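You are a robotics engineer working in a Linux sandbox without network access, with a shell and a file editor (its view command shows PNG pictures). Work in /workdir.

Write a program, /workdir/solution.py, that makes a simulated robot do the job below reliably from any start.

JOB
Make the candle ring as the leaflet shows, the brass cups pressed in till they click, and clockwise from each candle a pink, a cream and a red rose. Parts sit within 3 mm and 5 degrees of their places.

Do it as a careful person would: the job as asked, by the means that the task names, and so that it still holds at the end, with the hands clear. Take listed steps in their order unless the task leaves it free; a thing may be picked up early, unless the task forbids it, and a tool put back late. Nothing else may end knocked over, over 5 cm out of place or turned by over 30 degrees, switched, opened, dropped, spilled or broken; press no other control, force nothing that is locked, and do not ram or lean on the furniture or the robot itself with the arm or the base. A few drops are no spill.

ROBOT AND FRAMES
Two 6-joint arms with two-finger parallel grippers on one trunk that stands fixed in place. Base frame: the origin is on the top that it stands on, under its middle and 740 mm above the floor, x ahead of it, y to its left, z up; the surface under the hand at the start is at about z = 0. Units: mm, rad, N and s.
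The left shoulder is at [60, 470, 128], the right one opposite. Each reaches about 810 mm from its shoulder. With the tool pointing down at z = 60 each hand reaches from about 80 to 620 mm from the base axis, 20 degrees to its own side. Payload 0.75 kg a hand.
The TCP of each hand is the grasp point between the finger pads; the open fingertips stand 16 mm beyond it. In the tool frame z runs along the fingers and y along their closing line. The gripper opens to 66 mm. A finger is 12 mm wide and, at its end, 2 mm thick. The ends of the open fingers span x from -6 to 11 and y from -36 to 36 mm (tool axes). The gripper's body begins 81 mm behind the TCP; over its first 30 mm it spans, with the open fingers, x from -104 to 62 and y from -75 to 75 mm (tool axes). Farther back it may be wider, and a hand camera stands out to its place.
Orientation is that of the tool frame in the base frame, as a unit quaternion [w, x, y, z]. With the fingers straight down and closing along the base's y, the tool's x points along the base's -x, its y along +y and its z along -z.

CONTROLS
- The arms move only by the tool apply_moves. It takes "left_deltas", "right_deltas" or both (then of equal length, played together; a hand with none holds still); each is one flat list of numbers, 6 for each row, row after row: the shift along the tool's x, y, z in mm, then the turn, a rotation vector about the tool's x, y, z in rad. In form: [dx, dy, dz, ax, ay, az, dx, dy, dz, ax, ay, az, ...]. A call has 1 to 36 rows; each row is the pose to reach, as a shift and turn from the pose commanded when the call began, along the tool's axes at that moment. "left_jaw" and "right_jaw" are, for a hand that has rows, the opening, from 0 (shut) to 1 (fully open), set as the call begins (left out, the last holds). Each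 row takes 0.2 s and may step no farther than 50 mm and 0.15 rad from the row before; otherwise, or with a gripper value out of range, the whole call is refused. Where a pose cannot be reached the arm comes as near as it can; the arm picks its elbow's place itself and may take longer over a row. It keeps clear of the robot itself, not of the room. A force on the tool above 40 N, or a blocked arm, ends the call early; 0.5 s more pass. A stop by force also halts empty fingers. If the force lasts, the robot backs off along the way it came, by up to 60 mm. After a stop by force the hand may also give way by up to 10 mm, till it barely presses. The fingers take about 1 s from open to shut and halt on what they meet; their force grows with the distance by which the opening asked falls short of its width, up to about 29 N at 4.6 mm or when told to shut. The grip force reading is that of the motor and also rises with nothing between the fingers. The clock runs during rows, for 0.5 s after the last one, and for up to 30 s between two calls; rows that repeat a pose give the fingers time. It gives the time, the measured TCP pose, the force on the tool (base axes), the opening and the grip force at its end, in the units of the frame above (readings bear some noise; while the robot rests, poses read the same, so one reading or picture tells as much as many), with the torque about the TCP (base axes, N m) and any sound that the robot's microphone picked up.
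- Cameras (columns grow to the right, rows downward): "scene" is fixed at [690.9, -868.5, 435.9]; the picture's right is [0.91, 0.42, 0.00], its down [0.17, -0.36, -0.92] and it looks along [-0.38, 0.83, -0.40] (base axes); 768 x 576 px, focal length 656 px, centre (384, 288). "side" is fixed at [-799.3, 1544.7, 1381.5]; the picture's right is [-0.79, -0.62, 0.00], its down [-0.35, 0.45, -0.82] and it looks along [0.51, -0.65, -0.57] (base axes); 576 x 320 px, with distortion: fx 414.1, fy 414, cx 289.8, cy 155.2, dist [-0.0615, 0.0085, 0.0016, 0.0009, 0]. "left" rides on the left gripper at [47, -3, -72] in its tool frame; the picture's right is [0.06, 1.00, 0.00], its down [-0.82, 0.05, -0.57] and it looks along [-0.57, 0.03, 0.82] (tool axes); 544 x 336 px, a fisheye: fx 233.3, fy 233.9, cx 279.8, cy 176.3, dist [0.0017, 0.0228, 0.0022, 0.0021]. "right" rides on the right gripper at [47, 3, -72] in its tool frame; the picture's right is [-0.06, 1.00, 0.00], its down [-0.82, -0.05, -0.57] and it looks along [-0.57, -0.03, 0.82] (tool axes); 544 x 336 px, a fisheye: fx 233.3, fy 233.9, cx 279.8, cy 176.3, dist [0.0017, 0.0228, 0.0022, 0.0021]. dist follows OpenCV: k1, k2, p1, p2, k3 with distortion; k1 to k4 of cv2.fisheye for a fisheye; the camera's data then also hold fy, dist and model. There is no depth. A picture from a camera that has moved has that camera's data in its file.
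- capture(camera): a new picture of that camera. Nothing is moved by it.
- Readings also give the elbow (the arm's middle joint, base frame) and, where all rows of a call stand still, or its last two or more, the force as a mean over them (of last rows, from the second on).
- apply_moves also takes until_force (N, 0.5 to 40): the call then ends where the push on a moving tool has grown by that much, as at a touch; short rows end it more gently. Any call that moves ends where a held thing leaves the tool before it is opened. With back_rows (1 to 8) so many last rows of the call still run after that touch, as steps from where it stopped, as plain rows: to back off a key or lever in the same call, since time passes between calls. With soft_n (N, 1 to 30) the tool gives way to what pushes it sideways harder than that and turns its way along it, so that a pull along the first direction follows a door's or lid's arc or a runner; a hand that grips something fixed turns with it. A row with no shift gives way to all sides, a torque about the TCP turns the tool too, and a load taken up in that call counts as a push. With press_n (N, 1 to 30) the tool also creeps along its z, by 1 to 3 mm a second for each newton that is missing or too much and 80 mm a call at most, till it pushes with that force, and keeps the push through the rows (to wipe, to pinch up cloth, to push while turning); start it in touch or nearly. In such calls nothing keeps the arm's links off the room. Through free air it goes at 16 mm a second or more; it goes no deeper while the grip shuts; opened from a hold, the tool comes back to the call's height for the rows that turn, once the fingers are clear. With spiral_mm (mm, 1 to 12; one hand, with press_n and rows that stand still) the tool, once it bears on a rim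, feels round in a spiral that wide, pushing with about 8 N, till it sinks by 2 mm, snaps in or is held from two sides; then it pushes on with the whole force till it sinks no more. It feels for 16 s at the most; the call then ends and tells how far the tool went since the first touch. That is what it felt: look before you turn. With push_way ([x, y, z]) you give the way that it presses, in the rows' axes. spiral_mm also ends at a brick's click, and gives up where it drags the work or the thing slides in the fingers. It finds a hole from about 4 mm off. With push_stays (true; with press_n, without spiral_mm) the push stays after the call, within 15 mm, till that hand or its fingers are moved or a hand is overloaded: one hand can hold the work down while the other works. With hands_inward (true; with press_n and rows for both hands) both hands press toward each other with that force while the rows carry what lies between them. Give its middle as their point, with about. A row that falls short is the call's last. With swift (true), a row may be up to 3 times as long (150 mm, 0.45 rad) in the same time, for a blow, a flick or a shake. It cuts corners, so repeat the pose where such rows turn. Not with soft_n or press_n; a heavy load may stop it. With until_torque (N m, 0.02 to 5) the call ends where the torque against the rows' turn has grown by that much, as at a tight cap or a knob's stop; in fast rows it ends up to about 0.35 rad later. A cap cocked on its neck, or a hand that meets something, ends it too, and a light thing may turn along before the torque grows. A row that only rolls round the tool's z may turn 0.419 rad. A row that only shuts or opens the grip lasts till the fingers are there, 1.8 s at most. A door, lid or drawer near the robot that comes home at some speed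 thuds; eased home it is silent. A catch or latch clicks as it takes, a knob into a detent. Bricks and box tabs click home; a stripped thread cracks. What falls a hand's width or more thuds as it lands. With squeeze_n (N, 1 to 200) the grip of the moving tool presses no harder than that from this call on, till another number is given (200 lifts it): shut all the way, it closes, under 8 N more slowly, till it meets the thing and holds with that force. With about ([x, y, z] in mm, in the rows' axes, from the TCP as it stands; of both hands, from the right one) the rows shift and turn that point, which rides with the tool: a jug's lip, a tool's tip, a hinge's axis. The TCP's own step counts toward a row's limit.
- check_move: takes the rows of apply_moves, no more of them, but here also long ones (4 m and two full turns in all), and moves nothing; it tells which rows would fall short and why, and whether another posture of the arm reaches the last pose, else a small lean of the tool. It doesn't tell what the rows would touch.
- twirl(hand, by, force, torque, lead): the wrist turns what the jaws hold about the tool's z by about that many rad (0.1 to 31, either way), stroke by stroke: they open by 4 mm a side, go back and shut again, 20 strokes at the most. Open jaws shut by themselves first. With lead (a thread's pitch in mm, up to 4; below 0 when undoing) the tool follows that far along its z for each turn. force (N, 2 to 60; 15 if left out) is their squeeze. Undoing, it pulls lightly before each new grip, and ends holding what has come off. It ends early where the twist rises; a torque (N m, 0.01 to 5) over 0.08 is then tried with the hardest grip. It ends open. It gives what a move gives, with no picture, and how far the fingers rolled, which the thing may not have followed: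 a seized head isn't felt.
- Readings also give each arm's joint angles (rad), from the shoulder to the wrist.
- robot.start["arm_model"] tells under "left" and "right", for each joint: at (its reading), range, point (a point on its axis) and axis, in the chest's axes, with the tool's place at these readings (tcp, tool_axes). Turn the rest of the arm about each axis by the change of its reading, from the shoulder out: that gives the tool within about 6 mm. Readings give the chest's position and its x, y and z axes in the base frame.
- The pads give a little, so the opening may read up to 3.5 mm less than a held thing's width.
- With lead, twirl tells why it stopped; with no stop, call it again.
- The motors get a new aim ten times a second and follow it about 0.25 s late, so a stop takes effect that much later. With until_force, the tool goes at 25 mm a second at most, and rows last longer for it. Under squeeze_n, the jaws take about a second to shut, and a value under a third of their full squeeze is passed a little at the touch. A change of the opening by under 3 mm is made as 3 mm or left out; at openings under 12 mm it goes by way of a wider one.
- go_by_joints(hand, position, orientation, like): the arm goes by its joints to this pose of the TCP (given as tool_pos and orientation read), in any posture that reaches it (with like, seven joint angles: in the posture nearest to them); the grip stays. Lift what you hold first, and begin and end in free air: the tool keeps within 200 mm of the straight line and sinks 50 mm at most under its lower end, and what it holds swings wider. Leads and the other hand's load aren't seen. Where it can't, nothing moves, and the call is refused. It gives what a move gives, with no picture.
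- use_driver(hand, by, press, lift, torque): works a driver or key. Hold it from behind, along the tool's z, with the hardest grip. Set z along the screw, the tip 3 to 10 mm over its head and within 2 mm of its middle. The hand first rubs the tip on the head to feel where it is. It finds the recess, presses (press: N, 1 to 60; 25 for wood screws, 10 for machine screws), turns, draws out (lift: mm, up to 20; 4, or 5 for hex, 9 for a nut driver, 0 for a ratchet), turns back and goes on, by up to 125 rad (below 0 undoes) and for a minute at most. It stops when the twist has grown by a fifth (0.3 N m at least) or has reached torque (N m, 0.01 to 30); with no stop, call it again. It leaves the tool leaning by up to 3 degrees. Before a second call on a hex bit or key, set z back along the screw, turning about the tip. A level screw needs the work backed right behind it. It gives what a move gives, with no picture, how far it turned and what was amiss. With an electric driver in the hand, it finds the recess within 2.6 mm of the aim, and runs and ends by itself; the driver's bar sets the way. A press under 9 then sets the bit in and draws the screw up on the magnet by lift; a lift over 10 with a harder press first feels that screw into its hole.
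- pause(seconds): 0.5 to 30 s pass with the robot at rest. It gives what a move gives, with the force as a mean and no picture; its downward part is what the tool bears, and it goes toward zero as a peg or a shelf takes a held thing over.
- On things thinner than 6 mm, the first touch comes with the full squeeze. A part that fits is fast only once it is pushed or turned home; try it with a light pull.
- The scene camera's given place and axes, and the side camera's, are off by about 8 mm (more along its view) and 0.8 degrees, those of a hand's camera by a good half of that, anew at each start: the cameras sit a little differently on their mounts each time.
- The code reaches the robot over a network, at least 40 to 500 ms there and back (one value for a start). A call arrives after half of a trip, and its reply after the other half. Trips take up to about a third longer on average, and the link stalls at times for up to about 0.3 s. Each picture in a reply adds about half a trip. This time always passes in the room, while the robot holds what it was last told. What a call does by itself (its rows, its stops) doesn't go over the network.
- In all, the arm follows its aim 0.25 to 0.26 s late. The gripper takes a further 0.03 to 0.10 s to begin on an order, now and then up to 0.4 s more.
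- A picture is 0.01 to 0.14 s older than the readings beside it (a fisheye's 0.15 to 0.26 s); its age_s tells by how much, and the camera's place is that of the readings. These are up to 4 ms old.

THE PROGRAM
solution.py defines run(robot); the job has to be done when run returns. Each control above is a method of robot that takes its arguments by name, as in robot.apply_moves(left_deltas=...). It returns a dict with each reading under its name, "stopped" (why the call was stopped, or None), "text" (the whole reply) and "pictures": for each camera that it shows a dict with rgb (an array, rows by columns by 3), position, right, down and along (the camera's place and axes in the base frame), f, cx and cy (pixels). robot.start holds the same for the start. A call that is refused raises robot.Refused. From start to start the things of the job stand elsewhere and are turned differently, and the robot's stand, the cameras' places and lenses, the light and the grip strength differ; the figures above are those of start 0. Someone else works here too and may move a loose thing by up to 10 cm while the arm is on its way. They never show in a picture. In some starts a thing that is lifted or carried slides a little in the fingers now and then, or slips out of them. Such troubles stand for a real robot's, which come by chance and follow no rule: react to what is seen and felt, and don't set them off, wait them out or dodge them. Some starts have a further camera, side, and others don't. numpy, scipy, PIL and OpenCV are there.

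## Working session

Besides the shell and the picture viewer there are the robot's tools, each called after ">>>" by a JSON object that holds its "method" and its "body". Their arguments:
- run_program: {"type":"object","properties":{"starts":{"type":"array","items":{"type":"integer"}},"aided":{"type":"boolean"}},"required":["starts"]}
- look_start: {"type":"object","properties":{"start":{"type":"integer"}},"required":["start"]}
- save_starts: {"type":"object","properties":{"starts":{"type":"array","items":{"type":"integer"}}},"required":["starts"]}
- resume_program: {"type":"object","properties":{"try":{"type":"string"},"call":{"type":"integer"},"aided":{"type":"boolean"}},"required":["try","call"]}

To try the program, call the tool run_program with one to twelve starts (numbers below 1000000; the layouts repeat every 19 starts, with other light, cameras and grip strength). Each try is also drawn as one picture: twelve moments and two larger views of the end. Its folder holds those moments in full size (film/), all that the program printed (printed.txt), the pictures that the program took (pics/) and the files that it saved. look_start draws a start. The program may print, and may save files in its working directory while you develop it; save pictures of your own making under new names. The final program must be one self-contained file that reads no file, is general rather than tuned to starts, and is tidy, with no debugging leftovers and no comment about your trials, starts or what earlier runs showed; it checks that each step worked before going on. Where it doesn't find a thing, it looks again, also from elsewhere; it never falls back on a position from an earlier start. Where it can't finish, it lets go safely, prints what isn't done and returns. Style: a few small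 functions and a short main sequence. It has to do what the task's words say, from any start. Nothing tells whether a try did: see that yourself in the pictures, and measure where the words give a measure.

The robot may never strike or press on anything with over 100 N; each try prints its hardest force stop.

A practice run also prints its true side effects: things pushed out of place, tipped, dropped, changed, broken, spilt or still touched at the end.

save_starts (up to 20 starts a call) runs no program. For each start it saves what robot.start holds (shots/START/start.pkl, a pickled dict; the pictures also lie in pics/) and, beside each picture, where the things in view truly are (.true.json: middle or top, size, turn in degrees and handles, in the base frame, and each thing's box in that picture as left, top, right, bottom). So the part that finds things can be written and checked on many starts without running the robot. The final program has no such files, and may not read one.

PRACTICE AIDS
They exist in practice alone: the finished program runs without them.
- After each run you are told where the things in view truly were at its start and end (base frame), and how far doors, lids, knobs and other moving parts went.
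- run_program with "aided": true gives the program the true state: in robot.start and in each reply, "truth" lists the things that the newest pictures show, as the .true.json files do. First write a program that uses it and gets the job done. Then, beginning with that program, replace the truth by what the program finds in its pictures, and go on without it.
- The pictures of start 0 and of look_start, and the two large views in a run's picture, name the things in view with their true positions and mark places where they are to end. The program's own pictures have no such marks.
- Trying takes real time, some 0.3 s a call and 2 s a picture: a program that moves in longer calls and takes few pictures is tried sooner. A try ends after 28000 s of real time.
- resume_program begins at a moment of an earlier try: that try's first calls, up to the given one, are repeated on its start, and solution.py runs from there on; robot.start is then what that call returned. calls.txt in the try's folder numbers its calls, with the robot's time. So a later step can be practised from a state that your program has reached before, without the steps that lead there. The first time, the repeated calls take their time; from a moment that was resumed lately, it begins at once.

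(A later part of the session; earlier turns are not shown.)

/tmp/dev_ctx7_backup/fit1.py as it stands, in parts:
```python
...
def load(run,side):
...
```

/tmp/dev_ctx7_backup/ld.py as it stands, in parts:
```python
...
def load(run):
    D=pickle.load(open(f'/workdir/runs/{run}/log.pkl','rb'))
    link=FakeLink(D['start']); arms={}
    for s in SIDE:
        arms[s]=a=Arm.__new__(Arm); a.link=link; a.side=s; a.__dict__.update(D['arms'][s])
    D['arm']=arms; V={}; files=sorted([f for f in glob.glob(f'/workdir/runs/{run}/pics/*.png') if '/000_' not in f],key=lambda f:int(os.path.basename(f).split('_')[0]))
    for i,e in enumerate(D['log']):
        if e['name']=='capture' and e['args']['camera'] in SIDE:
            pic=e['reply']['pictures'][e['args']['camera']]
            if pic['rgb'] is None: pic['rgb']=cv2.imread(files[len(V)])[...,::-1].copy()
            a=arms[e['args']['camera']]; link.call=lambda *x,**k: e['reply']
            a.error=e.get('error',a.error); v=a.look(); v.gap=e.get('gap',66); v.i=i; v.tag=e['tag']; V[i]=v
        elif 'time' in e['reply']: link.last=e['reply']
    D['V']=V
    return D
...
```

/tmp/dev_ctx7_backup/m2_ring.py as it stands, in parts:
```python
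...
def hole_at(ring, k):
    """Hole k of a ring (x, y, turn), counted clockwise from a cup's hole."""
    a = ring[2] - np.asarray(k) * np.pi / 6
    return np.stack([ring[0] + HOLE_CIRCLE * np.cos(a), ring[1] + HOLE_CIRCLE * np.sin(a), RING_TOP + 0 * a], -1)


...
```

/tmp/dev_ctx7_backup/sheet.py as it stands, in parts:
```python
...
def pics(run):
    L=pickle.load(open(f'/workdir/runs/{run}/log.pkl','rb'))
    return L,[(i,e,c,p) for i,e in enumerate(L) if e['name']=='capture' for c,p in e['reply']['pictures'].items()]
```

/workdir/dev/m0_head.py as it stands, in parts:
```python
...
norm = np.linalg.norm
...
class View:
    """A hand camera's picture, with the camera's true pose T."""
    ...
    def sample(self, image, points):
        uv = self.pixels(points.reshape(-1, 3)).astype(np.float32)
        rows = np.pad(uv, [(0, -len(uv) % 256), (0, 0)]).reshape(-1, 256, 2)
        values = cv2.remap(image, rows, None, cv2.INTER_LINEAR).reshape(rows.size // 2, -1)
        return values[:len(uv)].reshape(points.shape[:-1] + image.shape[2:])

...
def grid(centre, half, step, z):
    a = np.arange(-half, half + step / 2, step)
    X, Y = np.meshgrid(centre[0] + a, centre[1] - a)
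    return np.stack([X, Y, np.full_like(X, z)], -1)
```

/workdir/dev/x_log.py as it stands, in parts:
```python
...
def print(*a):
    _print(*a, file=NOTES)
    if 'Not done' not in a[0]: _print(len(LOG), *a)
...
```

```bash
cd /workdir/dev && for s in 22 28 30 35 36 37 19 20 27 31; do echo "=== $s"; python pr.py 025_start$s | cut -c1-330; done
```

```text
=== 22

126 survey: 18 loose
126 cup 0: pick r(237,-208,14) r9 s0.8 g26 M0.5/1 Hl6 Hr26 M0.5/1 M0.6/1J0.5/0 L3 L7 P8 P13 P18 ♪ P23 P28
193 cup 4: pick r(481,-189,13) r9 s0.8 g26 M0.5/2 T1 Hl7 Hr26 M0.5/2 M0.6/1J0.5/0 L3 L4 P8 P13 P18 ♪ P23 P28
259 cup 8: pick r(216,-383,14) r8 s0.8 g26 M0.5/3 Hl6 Hr26 M0.5/2 M0.5/1J0.5/0 L3 L7 P8 P13 ♪ P18 P23
324 collar 0: pick r(99,-230,9) r9 s0.7 g33 M0.1/3 L-0 L1 O0 O1
362 collar 4: pick r(370,-507,7) r9 s0.7 g33 T2 M0.3/2 L1 L0 O1 O1
399 collar 8: pick r(224,-509,9) r9 s0.6 g33 T-1 M0.6/2 L-0 L-2 O1? O0
438 red rose 3: pick l(102,106,19) r9 s0.7 g35 M0.5/3 Hr4 Hl42 M0.5/2 M0.6/0J0.6/0 L-2 L-2 O3 O4
502 red rose 7: T6 pick l(8,172,22) r9 s0.8 g36 M0.5/1 Hr4 Hl42 M0.6/2 M0.5/1J0.5/1 L0 L-1 O2 O4
572 red rose 11: pick l(428,305,22) r9 s0.6 g36 M0.5/2 T9 Hr3 Hl42 M0.6/1 M0.5/1J0.5/1 ~ L-1 L0 O2 O4
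641 cream rose 2: pick l(295,410,21) r9 s0.5 g35 DOWN(129,38)
660 cream rose 2: pick r(129,38,22) r8 s0.6 g35 M0.5/3 Hl4 Hr41 M0.6/2 M0.6/1J0.6/1 L0 L1 O3 O4
728 cream rose 6: pick l(210,292,66) r9 s0.7 g36 M0.6/2 M0.5/6J0.5/0 L-0 L0 O2 O4
780 cream rose 10: pick l(127,339,20) r9 s0.6 g42 DOWN(115,74)
800 cream rose 10: pick l(115,74,22) r9 s0.6 g35 M0.5/2 Hr4 Hl41 M0.5/3 M0.7/3J0.7/2 L-0 L-1 O2 O5
868 pink rose 1: pick r(104,-72,22) r9 s0.8 g36 M0.5/1 Hl4 Hr42 M0.8/1 M0.7/1J0.8/0 L-1 L0 O2 O2
938 pink rose 5: pick l(207,214,65) r9 s0.8 g37 M0.5/7 M0.4/3J0.4/4 L-3 L-1 O2 O6
980 pink rose 9: pick l(440,124,23) r9 s0.8 g36 M0.8/1 T4 Hr4 Hl42 M0.6/1 M0.6/1J0.6/1 L-1 L-1 O2 O4
1045 candle 0: pick r(378,-257,61) r9 s0.7 g19 M0.3/1 L-3 L1 O2 O2
1087 candle 4: pick r(379,-393,61) r9 s0.6 g19 M0.6/50 Hl1 M0.8/48 M0.9/1J0.8/0 L-0 L0 O1 O2
1160 candle 8: pick r(379,-324,61) r9 s0.5 g19 M0.8/35 L-2 L0 O3 O2 O4 O2 O3 O4 O4 O2 O3 O5 O3 O2 O2 O2
1213 end t=2623 18 [315.84 -47.08  -0.04]
=== 28

126 survey: 18 loose
126 cup 0: pick r(122,-185,13) r8 s0.8 g26 M0.7/2 Hl7 Hr26 M0.5/2 M0.5/0J0.5/0 ~ L2 L7 P8 P13 ♪ P18 P23
194 cup 4: pick r(352,-437,13) r9 s0.8 g26 M0.7/1 T5 Hl7 Hr26 M0.5/1 M0.6/0J0.5/0 ~ L2 L5 P8 P13 ♪ P18 P23
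265 cup 8: pick r(542,-161,12) r9 s0.8 g26 M0.6/1 T2 Hl7 Hr26 M0.5/1 M0.5/0J0.5/0 L2 L5 P8 P13 ♪ P18 P23
335 collar 0: pick r(237,-199,8) r9 s0.7 g34 M0.2/3 L-3 L-2 O4 O1
377 collar 4: pick r(226,-379,8) r9 s0.4 g33 M0.3/1 L-0 L-1 O1? O1?
417 collar 8: pick r(118,-37,8) r9 s0.6 g33 M0.4/3 L-1 L-1 O2? O1?
455 red rose 3: pick l(341,265,64) r9 s0.7 g35 M0.5/5 M0.5/1J0.5/0 M0.4/1 M0.5/1J0.5/1 M0.5/1 Hr4 Hl42 M0.6/1 M0.7/1J0.6/2 L-2 L-1 O1 O4
550 red rose 7: pick l(502,271,19) r9 s0.7 g35 M0.6/7 T2 Hr4 Hl42 M0.5/5 M0.6/2J0.5/2 L-1 L-1 O5 O4
615 red rose 11: pick l(285,458,20) r9 s0.0
  !! Trouble: a red rose is not where it was
748 survey: 10 loose
748 red rose 11: pick l(265,546,19) r9 s0.6 g34 M0.6/8 Hr5 Hl41 M0.5/5 M0.5/3J0.5/3 L-1 L-2 O5 O3
812 cream rose 2: pick l(490,366,22) r9 s0.5 g35 DOWN(120,-19)
830 cream rose 2: pick r(120,-19,21) r9 s0.5 g34 M0.6/2 Hl4 Hr41 M0.5/1 M0.4/1J0.4/0 L-0 L-1 O1 O4
896 cream rose 6: pick l(398,141,23) r7 s0.4 g41 DOWN(136,18)
918 cream rose 6: pick l(136,18,21) r9 s0.6 g34 M0.5/2 Hr4 Hl41 M0.5/1 M0.6/3J0.5/3 L0 L0 O2 O4
987 cream rose 10: pick l(206,435,22) r7 s0.5 g41 DOWN(124,-19)
1009 cream rose 10: pick l(124,-19,21) r9 s0.7 g34 M0.6/0 T2 Hr4 Hl41 M0.5/1 M0.6/3J0.6/3 L-2 L1 O2 O4
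1081 pink rose 1: pick r(136,147,22) r9 s0.8 g35 M0.4/3 Hl4 Hr41 M0.5/1 M0.6/2J0.5/2 L-1 L-1 O1 O4
1146 pink rose 5: pick l(376,428,19) r9 s0.8 g34 M0.6/2 Hr4 Hl41 M0.5/1 RING4 M0.6/2J0.6/2 L-1 L-1 O2 O3
1214 pink rose 9: pick l(160,274,22) r9 s0.8 g35 M0.7/2 T-0 Hr4 Hl42 M0.6/2 M0.6/3J0.6/2 ~ L-1 L-1 O2 O5
1284 candle 0: pick r(431,-207,61) r9 s0.4 g20 M0.3/1 L-0 L-1 O3 O1
1324 candle 4: pick r(432,-276,61) r9 s0.7 g20 M0.7/2 L0 L-1 O1 O1
1375 candle 8: pick r(432,-343,61) r9 s0.7 g20 M0.9/2 L-1 L-1 O2 O1 O4 O3 O3 O4 O5 O3 O4 O3 O5 O2 O1 O1
1425 end t=2608 18 [359.    -3.83   0.  ]
=== 30

126 survey: 18 loose
126 cup 0: pick r(273,-544,14) r9 s0.8 g26 M0.6/1 Hl7 Hr26 M0.5/1 M0.5/1J0.5/0 L2 L8 P8 P13 ♪ P18 P23
192 cup 4: pick r(145,-85,13) r8 s0.8 g26 M0.5/2 T7 Hl7 Hr26 M0.5/1 M0.6/2J0.6/0 L3 L4 P8 P13 ♪ P18 P23
259 cup 8: pick r(592,-277,13) r9 s0.8 g26 M0.6/1 T0 Hl7 Hr26 M0.5/1 M0.5/0J0.5/0 ~ L2 L6 P8 P13 P18 ♪ P23 P28
330 collar 0: pick r(169,-166,8) r9 s0.6 g33 M0.3/2 L1 L1 O2 O1
369 collar 4: pick r(421,-532,8) r9 s0.6 g33 M0.4/1 L0 L1 O1 O1
408 collar 8: pick r(146,-328,9) r9 s0.3 g34 M0.5/3 L1 L0 O2? O1?
452 red rose 3: pick l(262,425,21) r9 s0.8 g34 M0.6/3 Hr4 Hl42 M0.7/1 M0.7/0J0.6/0 L-2 L-2 O1 O2
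517 red rose 7: pick l(379,380,24) r9 s0.8 g34 M0.6/2 T-2 Hr4 Hl42 M0.6/3 M0.7/3J0.5/1 L-2 L-2 O3 O3
585 red rose 11: pick l(494,332,25) r9 s0.6 g35 M0.6/10 T2 Hr4 Hl41 M0.5/8 M0.5/2J0.5/2 L-1 L-3 O4 O2
654 cream rose 2: pick r(330,149,66) r9 s0.8 g34 M0.6/3 M0.6/2J0.6/0 L1 L0 O3 O5
701 cream rose 6: pick l(201,291,24) r9 s0.5 g33 M0.5/3 T8 Hr4 Hl42 M0.7/2 M0.6/1J0.6/1 L-3 L-2 O2 O4
767 cream rose 10: pick l(456,272,25) r8 s0.4 g40 DOWN(160,-17)
791 cream rose 10: pick l(160,-17,21) r9 s0.7 g34 M0.5/1 Hr4 Hl41 M0.6/3 M0.7/1J0.6/0 L-1 L-1 O1 O5
860 pink rose 1: pick r(128,90,24) r9 s0.8 g36 M0.6/1 T10 Hl4 Hr42 M0.6/2 M0.8/2J0.6/1 L-1 L1 O1 O3
926 pink rose 5: pick l(234,98,23) r9 s0.6 g38 DOWN(143,-15)
947 pink rose 5: pick r(143,-15,21) r9 s0.8 g34 M0.6/2 Hl4 Hr41 M0.6/1 M0.6/4J0.6/0 L0 L0 O2 O3
1020 pink rose 9: pick l(439,73,23) r4 s0.7 g39 DOWN(139,-17)
1042 pink rose 9: pick l(139,-17,21) r9 s0.7 g35 M0.5/2 Hr4 Hl41 M0.6/3 M0.6/2J0.7/1 L-1 L-0 O2 O4
1109 candle 0: pick r(393,-267,61) r9 s0.6 g19 M0.4/2 L-3 L-1 O1 O1
1148 candle 4: pick r(374,-331,61) r9 s0.6 g19 M0.6/1 L-2 L-1 O1 O1
1190 candle 8: pick r(354,-397,61) r9 s0.7 g19 M0.6/1 L-2 L0 O1 O1 O2 O2 O3 O5 O5 O4 O3 O3 O5 O2 O1 O1
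1247 end t=2666 18 [355.95 -47.33   0.02]
=== 35

126 survey: 18 loose
126 cup 0: pick r(219,-217,13) r8 s0.7 g26 M0.5/0 Hl7 Hr26 M0.6/2 M0.5/1J0.5/1 L2 L6 P8 P13 P18 ♪ P23 P28
192 cup 4: pick r(564,-220,12) r9 s0.8 g26 M0.5/2 T0 Hl6 Hr26 M0.6/2 M0.6/0J0.5/0 L2 L2 P8 P13 ♪ P18 P23
262 cup 8: pick r(442,-263,13) r6 s0.8 g26 M0.4/2 Hl7 Hr26 M0.5/2 M0.5/1J0.5/1 L2 L5 P8 P13 ♪ P18 P23
333 collar 0: pick r(222,-314,8) r9 s0.4 g32 M0.3/2 L-2 L0 O1 O1
376 collar 4: pick r(89,-106,8) r9 s0.7 g34 M0.4/1 M0.6/1 L1 L-1 O1 O1
422 collar 8: pick r(85,-327,8) r8 s0.3 g34 M0.5/3 L0 L-0 O0 O1
464 red rose 3: pick l(380,146,46) r9 s0.8 g36 M0.7/2 M0.6/1J0.7/1 L-2 L-3 O2 O4
509 red rose 7: pick l(38,153,24) r9 s0.8 g36 M0.5/2 Hr4 Hl42 M0.7/2 M0.8/2J0.6/1 L-1 L2 O3 O4
580 red rose 11: pick l(430,263,20) r6 s0.6 g36 M0.6/3 Hr3 ~ Hl42 M0.7/4 M0.5/0J0.7/1 ~ L-0 L-1 O1 O2
662 cream rose 2: pick r(286,141,66) r9 s0.7 g36 M0.6/2 M0.7/2J0.6/1 L-0 L0 O2 O4
709 cream rose 6: pick l(97,317,18) r9 s0.8 g36 M0.5/2 T2 Hr4 Hl42 M0.7/1 M0.5/2J0.7/1 L-2 L-0 O2 O4
781 cream rose 10: pick l(106,14,20) r8 s0.7 g36 M0.5/1 T4 Hr4 Hl41 M0.6/2 M0.7/3J0.7/2 L-3 L-0 O0 O4
850 pink rose 1: pick r(211,213,65) r9 s0.6 g36 M0.6/13 Hl4 Hr42 M0.6/4 M0.7/1J0.6/1 L1 L0 O3 O5
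925 pink rose 5: pick l(270,372,22) r9 s0.8 g36 M0.6/2 Hr4 Hl42 M0.7/3 M0.7/4J0.7/3 ~ L1 L-2 O2 O3
1004 pink rose 9: pick l(448,170,23) r9 s0.6 g36 M0.6/2 Hr4 Hl42 M0.6/2 M0.6/3J0.6/2 L-2 L-2 O2 O4
1075 candle 0: pick r(382,-258,61) r9 s0.6 g19 M0.4/2 L-2 L-1 O1 O2
1118 candle 4: pick r(382,-325,61) r9 s0.6 g19 M0.7/1 ~ L-0 L-0 O1 O2
1160 candle 8: pick r(382,-393,61) r9 s0.6 g20 M0.6/35 L-1 L-0 O3 O1 O3 O3 O3 O3 O4 O2 O5 O2 O3 O2 O2 O2
1211 end t=2556 18 [309.18 -54.45   0.  ]
=== 36

126 survey: 18 loose
126 cup 0: pick r(452,-375,12) r9 s0.8 g26 M0.6/2 Hl8 Hr26 M0.5/1 M0.5/1J0.5/0 L2 L4 P8 P13 ♪ P18 P23
191 cup 4: pick r(152,-207,13) r8 s0.8 g26 M0.6/1 T3 Hl7 Hr26 M0.5/1 M0.6/1J0.5/0 L2 L2 P8 P13 ♪ P18 P23
256 cup 8: pick r(521,-171,13) r9 s0.8 g26 M0.4/1 Hl7 Hr26 M0.6/2 M0.5/1J0.5/0 L3 L7 P8 P13 ♪ P18 P23
321 collar 0: pick r(-3,-217,9) r9 s0.6 g33 M0.3/0 L0 L-1 O1 O1
357 collar 4: pick r(219,-371,8) r9 s0.6 g0
  !! Trouble: the fingers missed a collar
495 survey: 14 loose
495 collar 4: pick r(195,-314,8) r9 s0.4 g33 M0.6/1 L-1 L0 O1 O1
530 collar 8: pick r(196,-491,8) r9 s0.7 g34 DOWN(130,-0)
548 collar 8: pick l(130,-0,10) r9 s0.6 g33 M0.5/2 L9 M0.3/1 L1 L0 O1? O1
596 red rose 3: pick l(284,214,66) r9 s0.8 g34 M0.5/4 M0.8/2J0.6/1 L-2 L-1 O1 O3
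645 red rose 7: pick r(78,-101,26) r9 s0.8 g35 M0.6/1 Hl4 Hr42 M0.6/2 M0.5/3J0.6/2 L0 L-0 O1 O4
709 red rose 11: pick l(303,361,21) r9 s0.8 g36 M0.5/3 Hr4 Hl42 M0.6/1 M0.6/1J0.6/1 L-1 L-0 O4 O4
774 cream rose 2: pick l(123,266,20) r9 s0.7 g34 DOWN(93,-69)
793 cream rose 2: pick r(93,-69,22) r9 s0.6 g34 M0.7/1 T8 Hl4 Hr41 M0.5/1 M0.5/4J0.4/2 L-1 L-2 O3 O3
862 cream rose 6: pick l(419,335,24) r9 s0.4 g34 M0.5/1 Hr4 Hl42 M0.6/2 M0.6/4J0.5/2 L0 L-0 O2 O4
930 cream rose 10: pick l(450,130,19) r9 s0.6 g35 M0.6/2 T6 Hr4 Hl42 M0.6/3 M0.6/4J0.6/4 L-0 L-1 O2 O4
997 pink rose 1: pick r(98,123,25) r9 s0.8 g35 M0.8/1 T7 Hl4 Hr42 M0.7/3 M0.8/2J0.6/1 L-2 L-2 O1 O2
1066 pink rose 5: pick l(249,420,24) r9 s0.8 g35 M0.6/1 T-1 Hr4 Hl42 M0.6/3 M0.7/4J0.6/1 L-2 L-1 O0 O5
1134 pink rose 9: pick l(180,359,24) r6 s0.8 g34 M0.6/3 T2 Hr4 Hl41 M0.5/2 M0.5/1J0.5/0 L-1 L-1 O3 O4
1204 candle 0: pick r(370,-380,61) r9 s0.7 g19 M0.7/0 L-0 L-0 O2 O1
1240 candle 4: pick r(369,-245,61) r9 s0.7 g19 M0.9/1 L-1 L-1 O2 O1
1285 candle 8: pick r(370,-312,61) r9 s0.6 g20 T2 M0.7/1 L-1 L-1 O1 O1 O4 O4 O4 O1 O4 O4 O4 O5 O4 O1 O3 O1
1337 end t=2866 18 [300.77 -56.41   0.  ]
=== 37

126 survey: 18 loose
126 cup 0: pick r(399,-362,14) r9 s0.8 g26 M0.7/1 Hl7 Hr26 M0.6/1 M0.6/1J0.6/1 L2 L6 P8 P13 P18 ♪ P23 P28
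194 cup 4: pick r(472,-324,13) r8 s0.8 g26 M0.6/2 T4 Hl7 Hr26 M0.6/1 M0.5/0J0.5/0 L2 L7 P8 ♪ P13 P18
258 cup 8: pick r(568,-18,13) r-2 s0.8 g26 M0.3/1 Hl7 Hr26 M0.6/2 M0.6/2J0.4/0 ~ L4 L8 P8 P13 ♪ P18 P23
332 collar 0: pick l(267,-80,9) r9 s0.3 g34 T2 M0.5/3 L1 L0 O3? O0
367 collar 4: pick r(250,-203,9) r9 s0.7 g33 M0.7/1 L-2 L0 O1 O1
406 collar 8: pick r(175,-319,9) r9 s0.7 g33 M0.5/1 ~ L0 L-1 O1? O1
450 red rose 3: pick l(488,189,22) r9 s0.8 g34 M0.6/2 T10 Hr4 Hl41 M0.5/1 M0.6/6J0.5/1 L-3 L-1 O5 O4
521 red rose 7: pick l(479,438,21) r9 s0.7 g34 M0.7/1 T9 Hr4 Hl41 M0.6/2 M0.7/1J0.6/0 L0 L-1 O1 O2
592 red rose 11: pick l(374,239,24) r9 s0.6 g41 DOWN(151,71)
611 red rose 11: pick l(151,71,24) r9 s0.8 g34 M0.6/2 Hr4 Hl41 M0.5/1 M0.7/1J0.5/1 L-1 L-2 O4 O3
674 cream rose 2: pick l(110,245,20) r9 s0.7 g36 M0.4/1 T11 Hr4 Hl42 M0.5/2 M0.6/3J0.5/3 ~ L0 L-1 O1 O4
743 cream rose 6: pick l(267,581,18) r9 s0.6 g35 M0.5/2 Hr4 Hl42 M0.5/1 M0.7/3J0.5/2 L-1 L1 O2 O3
811 cream rose 10: pick l(385,526,22) r9 s0.6 g34 M0.5/2 Hr4 Hl42 M0.6/3 M0.6/2J0.6/1 L0 L-0 O2 O3
882 pink rose 1: pick r(187,-35,23) r9 s0.8 g35 M0.7/6 Hl5 Hr42 M0.6/3 M0.7/3J0.6/2 L-2 L-1 O1 O4
948 pink rose 5: pick l(291,444,47) r9 s0.8 g34 M0.5/2 Hr4 Hl41 M0.5/2 M0.7/3J0.6/2 L-0 L0 O1 O5
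1017 pink rose 9: pick l(47,327,21) r8 s0.7 g40 DOWN(185,-14)
1043 pink rose 9: pick l(185,-14,21) r9 s0.8 g34 M0.6/2 Hr4 Hl41 M0.7/1 M0.6/1J0.6/1 L-1 L1 O2 O5
1111 candle 0: pick r(496,-239,61) r9 s0.7 g20 M0.6/2 L-4 L-1 O1 O3
1149 candle 4: pick r(499,-170,61) r9 s0.6 g19 M0.8/0 L1 L0 O1 O1
1190 candle 8: pick r(502,-102,61) r9 s0.6 g19 M0.9/1 L-4 L-1 O1 O3 O3 O2 O5 O3 O3 O3 O4 O4 O6 O3 O1 O2
1244 end t=2393 18 [356.29  93.91  -0.  ]
=== 19

126 survey: 18 loose
126 cup 0: pick r(540,-137,13) r9 s0.8 g26 M0.3/2 Hl7 Hr26 M0.5/1 M0.5/1J0.5/0 L2 L2 P8 ♪ P13 P18
187 cup 4: pick r(180,-355,13) r6 s0.8 g26 M0.7/2 T4 Hl7 Hr26 M0.5/2 M0.6/1J0.5/0 L3 L3 P8 P13 ♪ P18 P23
259 cup 8: pick r(553,-49,13) r6 s0.8 g26 M0.6/0 T1 Hl7 Hr26 M0.5/2 M0.6/0J0.5/0 L3 L6 P8 P13 ♪ P18 P23
326 collar 0: pick r(181,-267,8) r9 s0.7 g33 M0.5/2 L1 L1 O2? O1
367 collar 4: pick r(140,-147,9) r9 s0.7 g33 M0.4/2 L0 L-0 O2? O1
404 collar 8: pick r(368,-453,8) r9 s0.5 g34 M0.6/3 L-0 L0 O1 O1
444 red rose 3: pick r(151,43,25) r9 s0.8 g35 M0.6/4 Hl4 Hr42 M0.6/2 M0.7/0J0.6/0 L0 L1 O4 O3
514 red rose 7: pick l(83,135,15) r9 s0.8 g36 M0.5/3 T8 Hr4 Hl42 M0.5/3 M0.6/3J0.5/0 L-0 L-2 O5 O4
580 red rose 11: pick l(463,336,19) r8 s0.8 g41 DOWN(140,-16)
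600 red rose 11: pick l(140,-16,21) r9 s0.6 g35 M0.6/2 Hr4 Hl41 M0.5/1 M0.6/2J0.5/2 L-0 L-2 O4 O2
663 cream rose 2: pick r(334,191,66) r9 s0.8 g36 M0.6/5 Hl4 Hr42 M0.5/2 M0.6/3J0.6/2 ~ L-0 L-0 O2 O4
732 cream rose 6: pick l(374,480,29) r8 s0.7 g35 M0.6/3 Hr4 Hl42 M0.6/3 M0.6/2J0.6/1 L-1 L-1 O1 O5
798 cream rose 10: pick l(405,447,12) r9 s0.7 g34 M0.4/4 Hr4 Hl41 M0.5/2 M0.6/1J0.6/1 L-2 L0 O1 O3
866 pink rose 1: pick l(340,338,65) r9 s0.8 g35 DOWN(136,20)
885 pink rose 1: pick r(136,20,22) r9 s0.8 g35 M0.6/3 Hl4 Hr41 M0.6/2 M0.8/1J0.5/1 L0 L1 O0 O3
950 pink rose 5: pick l(152,269,20) r9 s0.8 g36 M0.6/3 T-0 Hr4 Hl42 M0.6/2 M0.6/1J0.6/0 L-1 L-0 O2 O4
1017 pink rose 9: pick l(420,176,48) r9 s0.8 g35 M0.5/3 Hr4 Hl41 M0.5/3 M0.7/3J0.5/0 L-2 L-1 O3 O5
1082 candle 0: pick r(397,-338,61) r9 s0.7 g19 M0.5/1 L-5 L0 O1 O2
1125 candle 4: pick r(401,-271,61) r9 s0.5 g19 M0.5/1 L-1 L-0 O1 O1
1162 candle 8: pick r(405,-203,61) r9 s0.5 g19 M0.9/1 L-0 L-0 O1 O1 O3 O4 O3 O5 O3 O3 O4 O4 O5 O3 O1 O1
1218 end t=2190 18 [358.24  -3.65  -0.  ]
=== 20

126 survey: 18 loose
126 cup 0: pick r(169,-181,13) r9 s0.8 g26 M0.7/1 Hl7 Hr26 M0.6/1 M0.5/0J0.6/0 L2 L7 P8 P13 ♪ P18 P23
194 cup 4: pick r(584,-215,12) r9 s0.8 g26 M0.7/1 T1 Hl7 Hr26 M0.6/1 M0.6/0J0.5/0 L2 L3 P8 P13 ♪ P18 P23
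258 cup 8: pick r(577,-92,12) r6 s0.8 g26 M0.5/1 T2 Hl7 Hr26 M0.6/2 M0.4/1J0.5/0 L2 L6 P8 P13 P18 ♪ P23 P28
325 collar 0: pick r(161,-279,8) r9 s0.4 g33 M0.3/2 L1 L0 O1 O0
366 collar 4: pick r(448,-445,7) r9 s0.7 g33 M0.5/2 L-1 L-0 O1 O1?
410 collar 8: pick r(263,-197,8) r9 s0.3 g33 M0.6/2 L-0 L0 O1? O0
447 red rose 3: pick l(415,338,66) r9 s0.8 g36 M0.5/4 M0.6/2J0.5/1 L-2 L-3 O5 O3
491 red rose 7: pick r(217,52,22) r9 s0.8 g36 M0.6/3 T2 Hl4 Hr42 M0.7/2 M0.6/0J0.6/0 L1 L-1 O1 O4
558 red rose 11: pick r(159,-91,23) r9 s0.8 g37 M0.6/3 T2 Hl4 Hr42 M0.6/0 M0.7/1J0.7/1 L-1 L-1 O3 O4
623 cream rose 2: pick l(407,455,21) r9 s0.7 g36 DOWN(120,-17)
643 cream rose 2: pick r(120,-17,22) r9 s0.6 g35 M0.6/3 T9 Hl4 Hr41 M0.5/2 M0.7/1J0.5/1 L-1 L1 O2 O4
710 cream rose 6: pick l(210,276,20) r9 s0.7 g36 M0.6/3 T9 Hr4 Hl41 M0.6/0 M0.7/3J0.6/3 L-2 L-2 O3 O4
777 cream rose 10: pick l(222,465,20) r6 s0.6 g35 M0.3/3 T2 Hr3 Hl42 M0.6/3 M0.6/2J0.6/1 L-4 L-2 O2 O5
848 pink rose 1: pick r(335,187,66) r9 s0.8 g37 M0.7/9 Hl4 Hr42 M0.6/1 M0.7/1J0.6/1 L-1 L-0 O2 O5
918 pink rose 5: pick l(484,280,23) r7 s0.8 g36 M0.8/3 Hr4 Hl42 M0.7/1 M0.7/2J0.6/2 L-3 L-2 O1 O3
988 pink rose 9: pick l(80,309,22) r6 s0.7 g36 M0.7/3 Hr4 Hl41 M0.6/2 M0.6/2J0.6/2 L-2 L-2 O3 O3
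1055 candle 0: pick r(422,-278,61) r9 s0.5 g19 M0.7/2 L-3 L-2 O1 O1
1094 candle 4: pick r(418,-210,61) r9 s0.5 g20 M0.6/4 L-2 L-0 O2 O1
1135 candle 8: pick r(425,-346,61) r9 s0.7 g19 M0.9/1 ~ L-1 L-1 O2 O1 O4 O3 O4 O4 O4 O5 O3 O2 O3 O3 O1 O2
1192 end t=2163 18 [383.7   -2.63  -0.02]
=== 27

126 survey: 18 loose
126 cup 0: pick r(123,-134,13) r8 s0.8 g26 M0.6/2 Hl7 Hr26 M0.6/2 M0.6/1J0.6/0 L3 L6 P8 P13 ♪ P18 P23
196 cup 4: pick r(508,-381,12) r9 s0.8 g26 M0.6/2 T1 Hl6 Hr26 M0.5/2 M0.5/1J0.5/0 L2 L4 P8 P13 P18 ♪ P23 P28
266 cup 8: pick r(498,-259,13) r7 s0.8 g26 M0.7/2 Hl6 Hr26 M0.6/3 M0.6/1J0.6/0 L3 L7 P8 P13 P18 ♪ P23 P28
332 collar 0: pick r(155,-325,8) r9 s0.7 g34 M0.3/1 L-1 L-2 O1 O1
376 collar 4: pick r(278,-256,8) r9 s0.7 g33 M0.4/1 L-0 L-1 O2 O1?
413 collar 8: pick r(242,-446,8) r9 s0.6 g34 M0.5/2 L-1 L1 O1 O1
454 red rose 3: pick r(157,-14,21) r9 s0.7 g36 M0.8/5 T6 Hl4 Hr42 M0.7/5 M0.8/2J0.7/1 L-0 L-0 O2 O3
523 red rose 7: pick l(360,424,21) r9 s0.8 g37 M0.6/2 T10 Hr4 Hl42 M0.7/2 M0.8/1J0.8/0 L0 L-1 O2 O3
593 red rose 11: pick l(167,259,20) r9 s0.8 g36 M0.6/2 Hr4 Hl41 M0.7/3 M0.6/1J0.7/1 L-1 L-0 O2 O3
658 cream rose 2: pick r(143,82,19) r9 s0.7 g36 M0.2/3 Hl3 Hr42 M0.6/4 M0.7/1J0.6/1 ~ L-1 L-2 O1 O2
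730 cream rose 6: pick l(110,223,21) r9 s0.7 g35 M0.6/1 Hr4 Hl42 M0.6/1 M0.5/7J0.6/1 L0 L1 O2 O5
798 cream rose 10: pick l(498,201,21) r9 s0.5 g37 M0.6/1 Hr4 Hl42 M0.7/2 M0.5/1J0.5/0 L2 L-1 O2 O4
862 pink rose 1: pick l(478,429,22) r9 s0.8 g37 DOWN(174,-20)
886 pink rose 1: pick r(174,-20,23) r9 s0.8 g36 M0.5/1 Hl4 Hr41 M0.7/1 M0.7/1J0.7/1 L-2 L-3 O2 O2
956 pink rose 5: pick l(130,316,20) r8 s0.9 g35 M0.6/2 Hr4 Hl41 M0.8/1 M0.6/1J0.6/0 L-1 L-1 O1 O3
1028 pink rose 9: pick l(262,81,20) r9 s0.7 g42 DOWN(125,-20)
1047 pink rose 9: pick l(125,-20,23) r7 s0.8 g36 M0.6/3 T8 Hr4 Hl41 M0.7/1 M0.8/1J0.7/1 L-0 L-1 O1 O3
1117 candle 0: pick r(425,-211,61) r9 s0.6 g20 M0.6/1 L-5 L-2 O1 O2
1157 candle 4: pick r(425,-347,61) r9 s0.6 g20 M0.9/1 L-3 L-2 O1 O1
1210 candle 8: pick r(425,-279,61) r9 s0.4 g19 M0.9/1 L-4 L-1 O3 O1 O3 O2 O2 O3 O3 O3 O3 O2 O4 O2 O2 O2
1266 end t=2374 18 [374.61 -39.78   0.07]
=== 31

126 survey: 18 loose
126 cup 0: pick r(128,-308,14) r8 s0.8 g26 STOP(the held thing left the tool; the commanded pose is now the )
  !! Trouble: the right arm stopped: stopped in row 5 (right hand): the held thing left the tool; the commanded pose is now the measured one
265 survey: 18 loose
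265 cup 0: pick r(398,-426,13) r9 s0.8 g26 M0.6/2 Hl6 Hr26 M0.5/1 M0.6/0J0.6/0 L3 L7 P8 P13 ♪ P18 P23
332 cup 4: pick r(568,-154,13) r8 s0.8 g26 M0.6/1 T1 Hl7 Hr26 M0.6/2 M0.5/0J0.5/0 L2 L3 P8 P13 ♪ P18 P23
398 cup 8: pick r(132,-308,14) r8 s0.8 g26 M0.6/1 T1 Hl6 Hr26 M0.6/2 M0.4/1J0.4/0 L3 L6 P8 P13 P18 ♪ P23 P28
472 collar 0: pick r(137,-205,8) r9 s0.7 g33 M0.7/1 L-2 L-1 O1 O1
512 collar 4: pick r(540,-305,8) r9 s0.7 g34 M0.6/3 M0.7/3 L-2 L-0 O0? O1
560 collar 8: pick r(211,-415,9) r9 s0.7 g33 M0.7/0 L1 L-0 O1 O1
600 red rose 3: pick l(204,150,21) r9 s0.8 g35 M0.5/5 T3 Hr4 Hl41 M0.6/2 M0.5/2J0.6/0 ~ L-0 L1 O2 O4
672 red rose 7: pick l(354,467,20) r9 s0.8 g36 M0.7/3 T6 Hr4 Hl42 M0.5/2 M0.6/2J0.5/2 L0 L-1 O2 O2
739 red rose 11: pick l(283,198,47) r9 s0.8 g35 M0.7/2 Hr4 Hl41 M0.5/1 M0.7/3J0.5/1 L-1 L0 O2 O4
809 cream rose 2: pick r(127,72,22) r9 s0.6 g36 M0.6/2 Hl4 Hr42 M0.6/1 M0.8/2J0.6/2 ~ L-1 L-1 O1 O2
879 cream rose 6: pick l(415,266,65) r9 s0.7 g35 M0.5/4 M0.5/3J0.5/2 L0 L-1 O1 O5
921 cream rose 10: pick l(78,247,20) r9 s0.7 g36 M0.6/2 Hr4 Hl42 M0.6/3 M0.5/2J0.5/2 L-0 L1 O2 O5
989 pink rose 1: pick r(560,-51,22) r9 s0.8 g35 M0.5/3 T0 Hl4 Hr41 M0.7/2 M0.8/2J0.7/1 L0 L-0 O1 O2
1056 pink rose 5: pick l(160,264,22) r9 s0.8 g37 M0.7/4 Hr4 Hl42 M0.6/2 M0.7/3J0.6/2 L1 L1 O1 O4
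1122 pink rose 9: pick l(503,275,23) r9 s0.8 g35 M0.8/1 Hr3 Hl42 M0.6/1 M0.6/2J0.5/2 L-0 L-1 O3 O4
1194 candle 0: pick r(418,-336,61) r9 s0.6 g19 M0.3/3 L-0 L0 O1 O1
1230 candle 4: pick r(423,-200,61) r9 s0.5 g19 M0.9/1 ~ L-1 L-1 O2 O1
1271 candle 8: pick r(421,-268,61) r9 s0.6 g19 M0.7/2 ~ L-2 L-0 O1 O2 O4 O2 O4 O3 O5 O5 O2 O4 O5 O2 O2 O1
1328 end t=2831 18 [349.45 -25.21   0.06]
```

View /workdir/runs/025_start31/film.png

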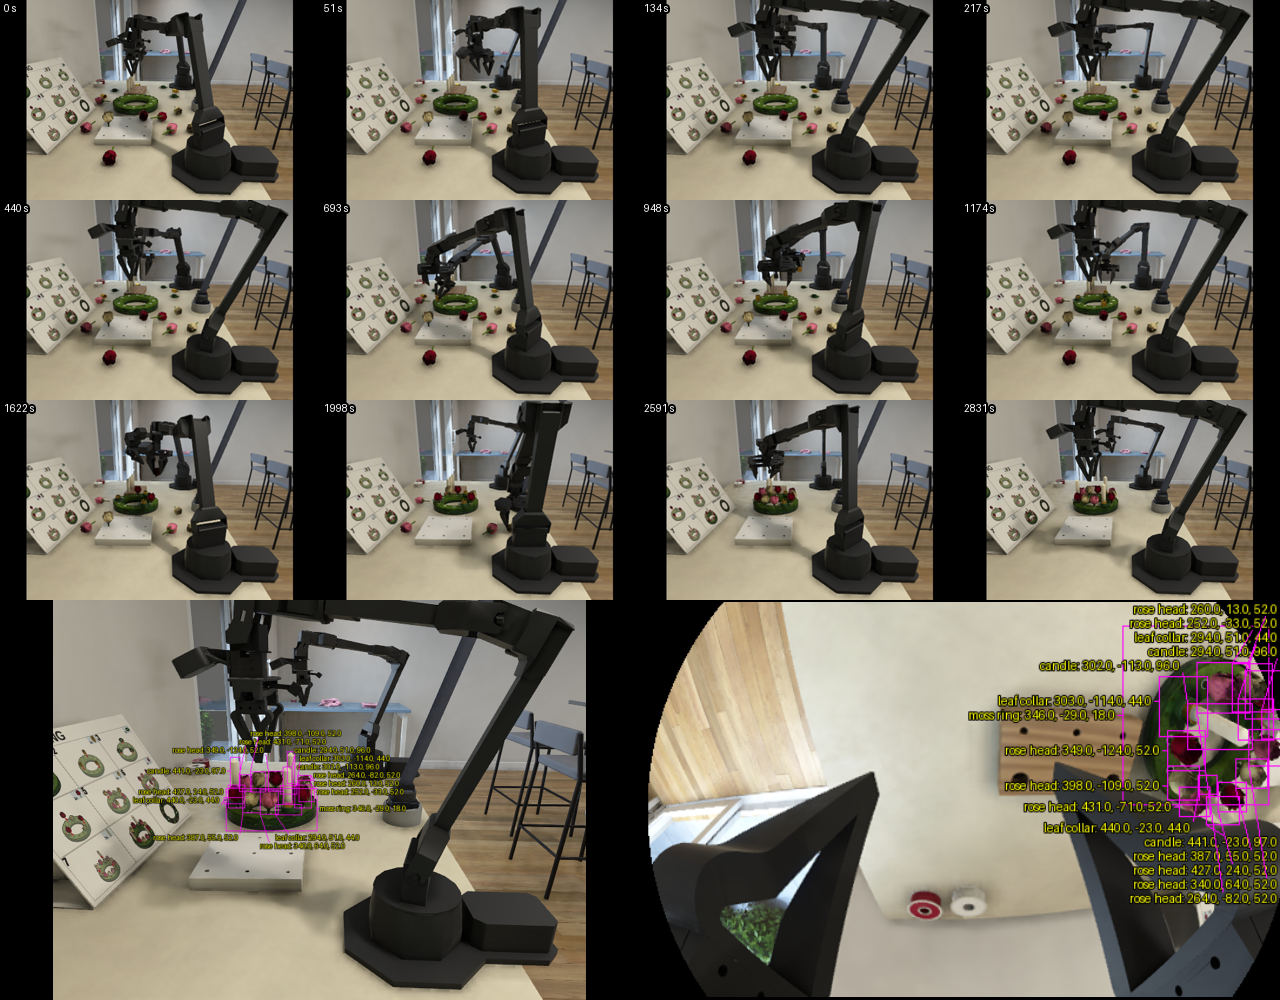

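```bash
cd /workdir/dev && python - <<'EOF'
import pickle
D=pickle.load(open('/workdir/runs/025_start31/log.pkl','rb'))
for e in D['log'][::-1]:
    if e['reply'].get('truth'):
        for t in e['reply']['truth']: print(t)
        break
EOF
ls /workdir/runs/025_start31 /workdir/runs/025_start31/film; tail -5 /workdir/runs/025_start31/printed.txt | cut -c1-400
```

```text
{'name': 'moss ring', 'centre': [346.0, -29.0, 18.0], 'size': [240.0, 240.0, 36.0], 'yaw': -87.0, 'tilt': 0, 'foot_top_z': [0.0, 36.0]}
{'name': 'leaf collar', 'centre': [440.0, -23.0, 44.0], 'size': [69.0, 69.0, 16.0], 'yaw': -136.0, 'tilt': 0, 'foot_top_z': [36.0, 52.0]}
{'name': 'candle', 'centre': [302.0, -113.0, 96.0], 'size': [20.0, 20.0, 110.0], 'yaw': -33.0, 'tilt': 0, 'foot_top_z': [41.0, 151.0]}
{'name': 'leaf collar', 'centre': [303.0, -114.0, 44.0], 'size': [69.0, 69.0, 16.0], 'yaw': -112.0, 'tilt': 0, 'foot_top_z': [36.0, 52.0]}
{'name': 'candle', 'centre': [294.0, 51.0, 96.0], 'size': [20.0, 20.0, 110.0], 'yaw': 29.0, 'tilt': 0, 'foot_top_z': [41.0, 151.0]}
{'name': 'leaf collar', 'centre': [294.0, 51.0, 44.0], 'size': [69.0, 69.0, 16.0], 'yaw': -87.0, 'tilt': 0, 'foot_top_z': [36.0, 52.0]}
{'name': 'candle', 'centre': [441.0, -23.0, 97.0], 'size': [20.0, 20.0, 110.0], 'yaw': -157.0, 'tilt': 0, 'foot_top_z': [42.0, 152.0]}
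{'name': 'rose head', 'centre': [349.0, -124.0, 52.0], 'size': [43.0, 43.0, 84.0], 'yaw': 7.0, 'tilt': 4, 'foot_top_z': [8.0, 96.0]}
{'name': 'rose head', 'centre': [387.0, 55.0, 52.0], 'size': [43.0, 43.0, 84.0], 'yaw': 44.0, 'tilt': 4, 'foot_top_z': [9.0, 96.0]}
{'name': 'rose head', 'centre': [431.0, -71.0, 52.0], 'size': [43.0, 43.0, 84.0], 'yaw': 118.0, 'tilt': 0, 'foot_top_z': [10.0, 94.0]}
{'name': 'rose head', 'centre': [427.0, 24.0, 52.0], 'size': [43.0, 43.0, 84.0], 'yaw': -28.0, 'tilt': 4, 'foot_top_z': [8.0, 96.0]}
{'name': 'rose head', 'centre': [252.0, -33.0, 52.0], 'size': [43.0, 43.0, 84.0], 'yaw': -146.0, 'tilt': 4, 'foot_top_z': [8.0, 96.0]}
{'name': 'rose head', 'centre': [340.0, 64.0, 52.0], 'size': [43.0, 43.0, 84.0], 'yaw': 49.0, 'tilt': 4, 'foot_top_z': [8.0, 96.0]}
{'name': 'rose head', 'centre': [260.0, 13.0, 52.0], 'size': [43.0, 43.0, 84.0], 'yaw': -8.0, 'tilt': 3, 'foot_top_z': [9.0, 95.0]}
{'name': 'rose head', 'centre': [398.0, -109.0, 52.0], 'size': [43.0, 43.0, 84.0], 'yaw': 106.0, 'tilt': 0, 'foot_top_z': [10.0, 94.0]}
{'name': 'rose head', 'centre': [264.0, -82.0, 52.0], 'size': [43.0, 43.0, 84.0], 'yaw': 12.0, 'tilt': 4, 'foot_top_z': [8.0, 96.0]}
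/workdir/runs/025_start31:
calls.txt
film
film.png
log.pkl
notes.txt
pics
printed.txt
solution.py

/workdir/runs/025_start31/film:
00_0s.png
01_51s.png
02_134s.png
03_217s.png
04_440s.png
05_693s.png
06_948s.png
07_1174s.png
08_1622s.png
09_1998s.png
10_2591s.png
11_2831s.png
140 Trouble: the right arm stopped: stopped in row 5 (right hand): the held thing left the tool; the commanded pose is now the measured one
placed 18
```

```bash
cd /workdir/dev && cat sheet.py && cat > fin.py <<'EOF'
# end state of runs: truth (if aided) and a top-down picture from the last overview
from ld import *
ims=[]
for run in sys.argv[1:]:
    D=pickle.load(open(f'/workdir/runs/{run}/log.pkl','rb')); last={}
    caps=[e for e in D['log'] if e['name']=='capture']
    T=next((e['reply']['truth'] for e in caps[::-1] if len(e['reply'].get('truth') or [])>=16),None)
    if T:
        ring=[t for t in T if 'ring' in t['name']][0]; r=[*ring['centre'][:2],np.radians(ring['yaw']+90)]
        H=hole_at(r,np.arange(12))
        print(run,*['%s off %.1f tilt %d z %s |'%(n,max(norm(H[:,:2]-t['centre'][:2],axis=1).min() for t in T if t['name']==n),max(t['tilt'] for t in T if t['name']==n),sorted({t['centre'][2] for t in T if t['name']==n})) for n in ('leaf collar','rose head','candle')])
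    files=sorted([f for f in glob.glob(f'/workdir/runs/{run}/pics/*.png') if '/000_' not in f],key=lambda f:int(os.path.basename(f).split('_')[0]))
    ring=D['end']['ring']; best=None
    for e,f in list(zip(caps,files))[-10:]:
        pic=dict(e['reply']['pictures'][e['args']['camera']]); pic['rgb']=cv2.imread(f)[...,::-1].copy(); v=View(pic)
        d=norm(v.T[:2,3]-ring[:2])-v.T[2,3]*.5
        if best is None or d<best[0]: best=d,v
    v=best[1]; im=v.sample(v.rgb,grid(ring,160,1,65)); im=np.ascontiguousarray(im); cv2.putText(im,run,(3,14),0,.5,(255,0,0),1); ims.append(im)
while len(ims)%4: ims.append(ims[0]*0)
cv2.imwrite('/tmp/fin.png',np.vstack([np.hstack(ims[k:k+4]) for k in range(0,len(ims),4)])[...,::-1])
EOF
python fin.py $(ls ../runs | grep ^025)
```

```text
import sys, pickle, cv2, numpy as np
def sheet(ims, fn, cols=3, labels=None, scale=1):
    out=[]
    h=max(i.shape[0] for i in ims); w=max(i.shape[1] for i in ims)
    for k,im in enumerate(ims):
        if im.ndim==2: im=np.dstack([im]*3)
        o=np.zeros((h,w,3),np.uint8); o[:im.shape[0],:im.shape[1]]=im[:,:,::-1]
        if scale!=1: o=cv2.resize(o,None,fx=scale,fy=scale,interpolation=cv2.INTER_CUBIC if scale>1 else cv2.INTER_AREA)
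        if labels is not None: cv2.putText(o,str(labels[k]),(4,16),0,.5,(0,0,0),3); cv2.putText(o,str(labels[k]),(4,16),0,.5,(0,255,255),1)
        out.append(o)
    while len(out)%cols: out.append(out[0]*0)
    cv2.imwrite(fn,np.vstack([np.hstack(out[i:i+cols]) for i in range(0,len(out),cols)]))
def pics(run):
    L=pickle.load(open(f'/workdir/runs/{run}/log.pkl','rb'))
    return L,[(i,e,c,p) for i,e in enumerate(L) if e['name']=='capture' for c,p in e['reply']['pictures'].items()]
025_start19 leaf collar off 0.9 tilt 0 z [44.0] | rose head off 2.7 tilt 4 z [52.0] | candle off 1.8 tilt 0 z [96.0] |
025_start20 leaf collar off 1.0 tilt 0 z [44.0] | rose head off 2.4 tilt 4 z [52.0] | candle off 0.6 tilt 0 z [96.0] |
025_start22 leaf collar off 1.4 tilt 0 z [44.0] | rose head off 2.8 tilt 4 z [52.0] | candle off 1.4 tilt 0 z [96.0] |
025_start27 leaf collar off 0.8 tilt 0 z [44.0] | rose head off 2.4 tilt 4 z [52.0] | candle off 0.8 tilt 1 z [96.0, 97.0] |
025_start28 leaf collar off 0.9 tilt 0 z [44.0] | rose head off 2.8 tilt 4 z [52.0] | candle off 1.7 tilt 0 z [96.0, 97.0] |
025_start30 leaf collar off 1.5 tilt 0 z [44.0] | rose head off 3.1 tilt 4 z [52.0] | candle off 2.0 tilt 0 z [96.0] |
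025_start31 leaf collar off 1.3 tilt 0 z [44.0] | rose head off 2.6 tilt 4 z [52.0] | candle off 1.1 tilt 0 z [96.0, 97.0] |
025_start35 leaf collar off 1.5 tilt 0 z [44.0] | rose head off 2.3 tilt 4 z [52.0] | candle off 1.7 tilt 1 z [96.0] |
025_start36 leaf collar off 0.9 tilt 0 z [44.0] | rose head off 2.6 tilt 4 z [52.0] | candle off 1.4 tilt 0 z [96.0] |
025_start37 leaf collar off 1.0 tilt 0 z [44.0] | rose head off 2.8 tilt 4 z [52.0] | candle off 1.4 tilt 0 z [96.0] |
```

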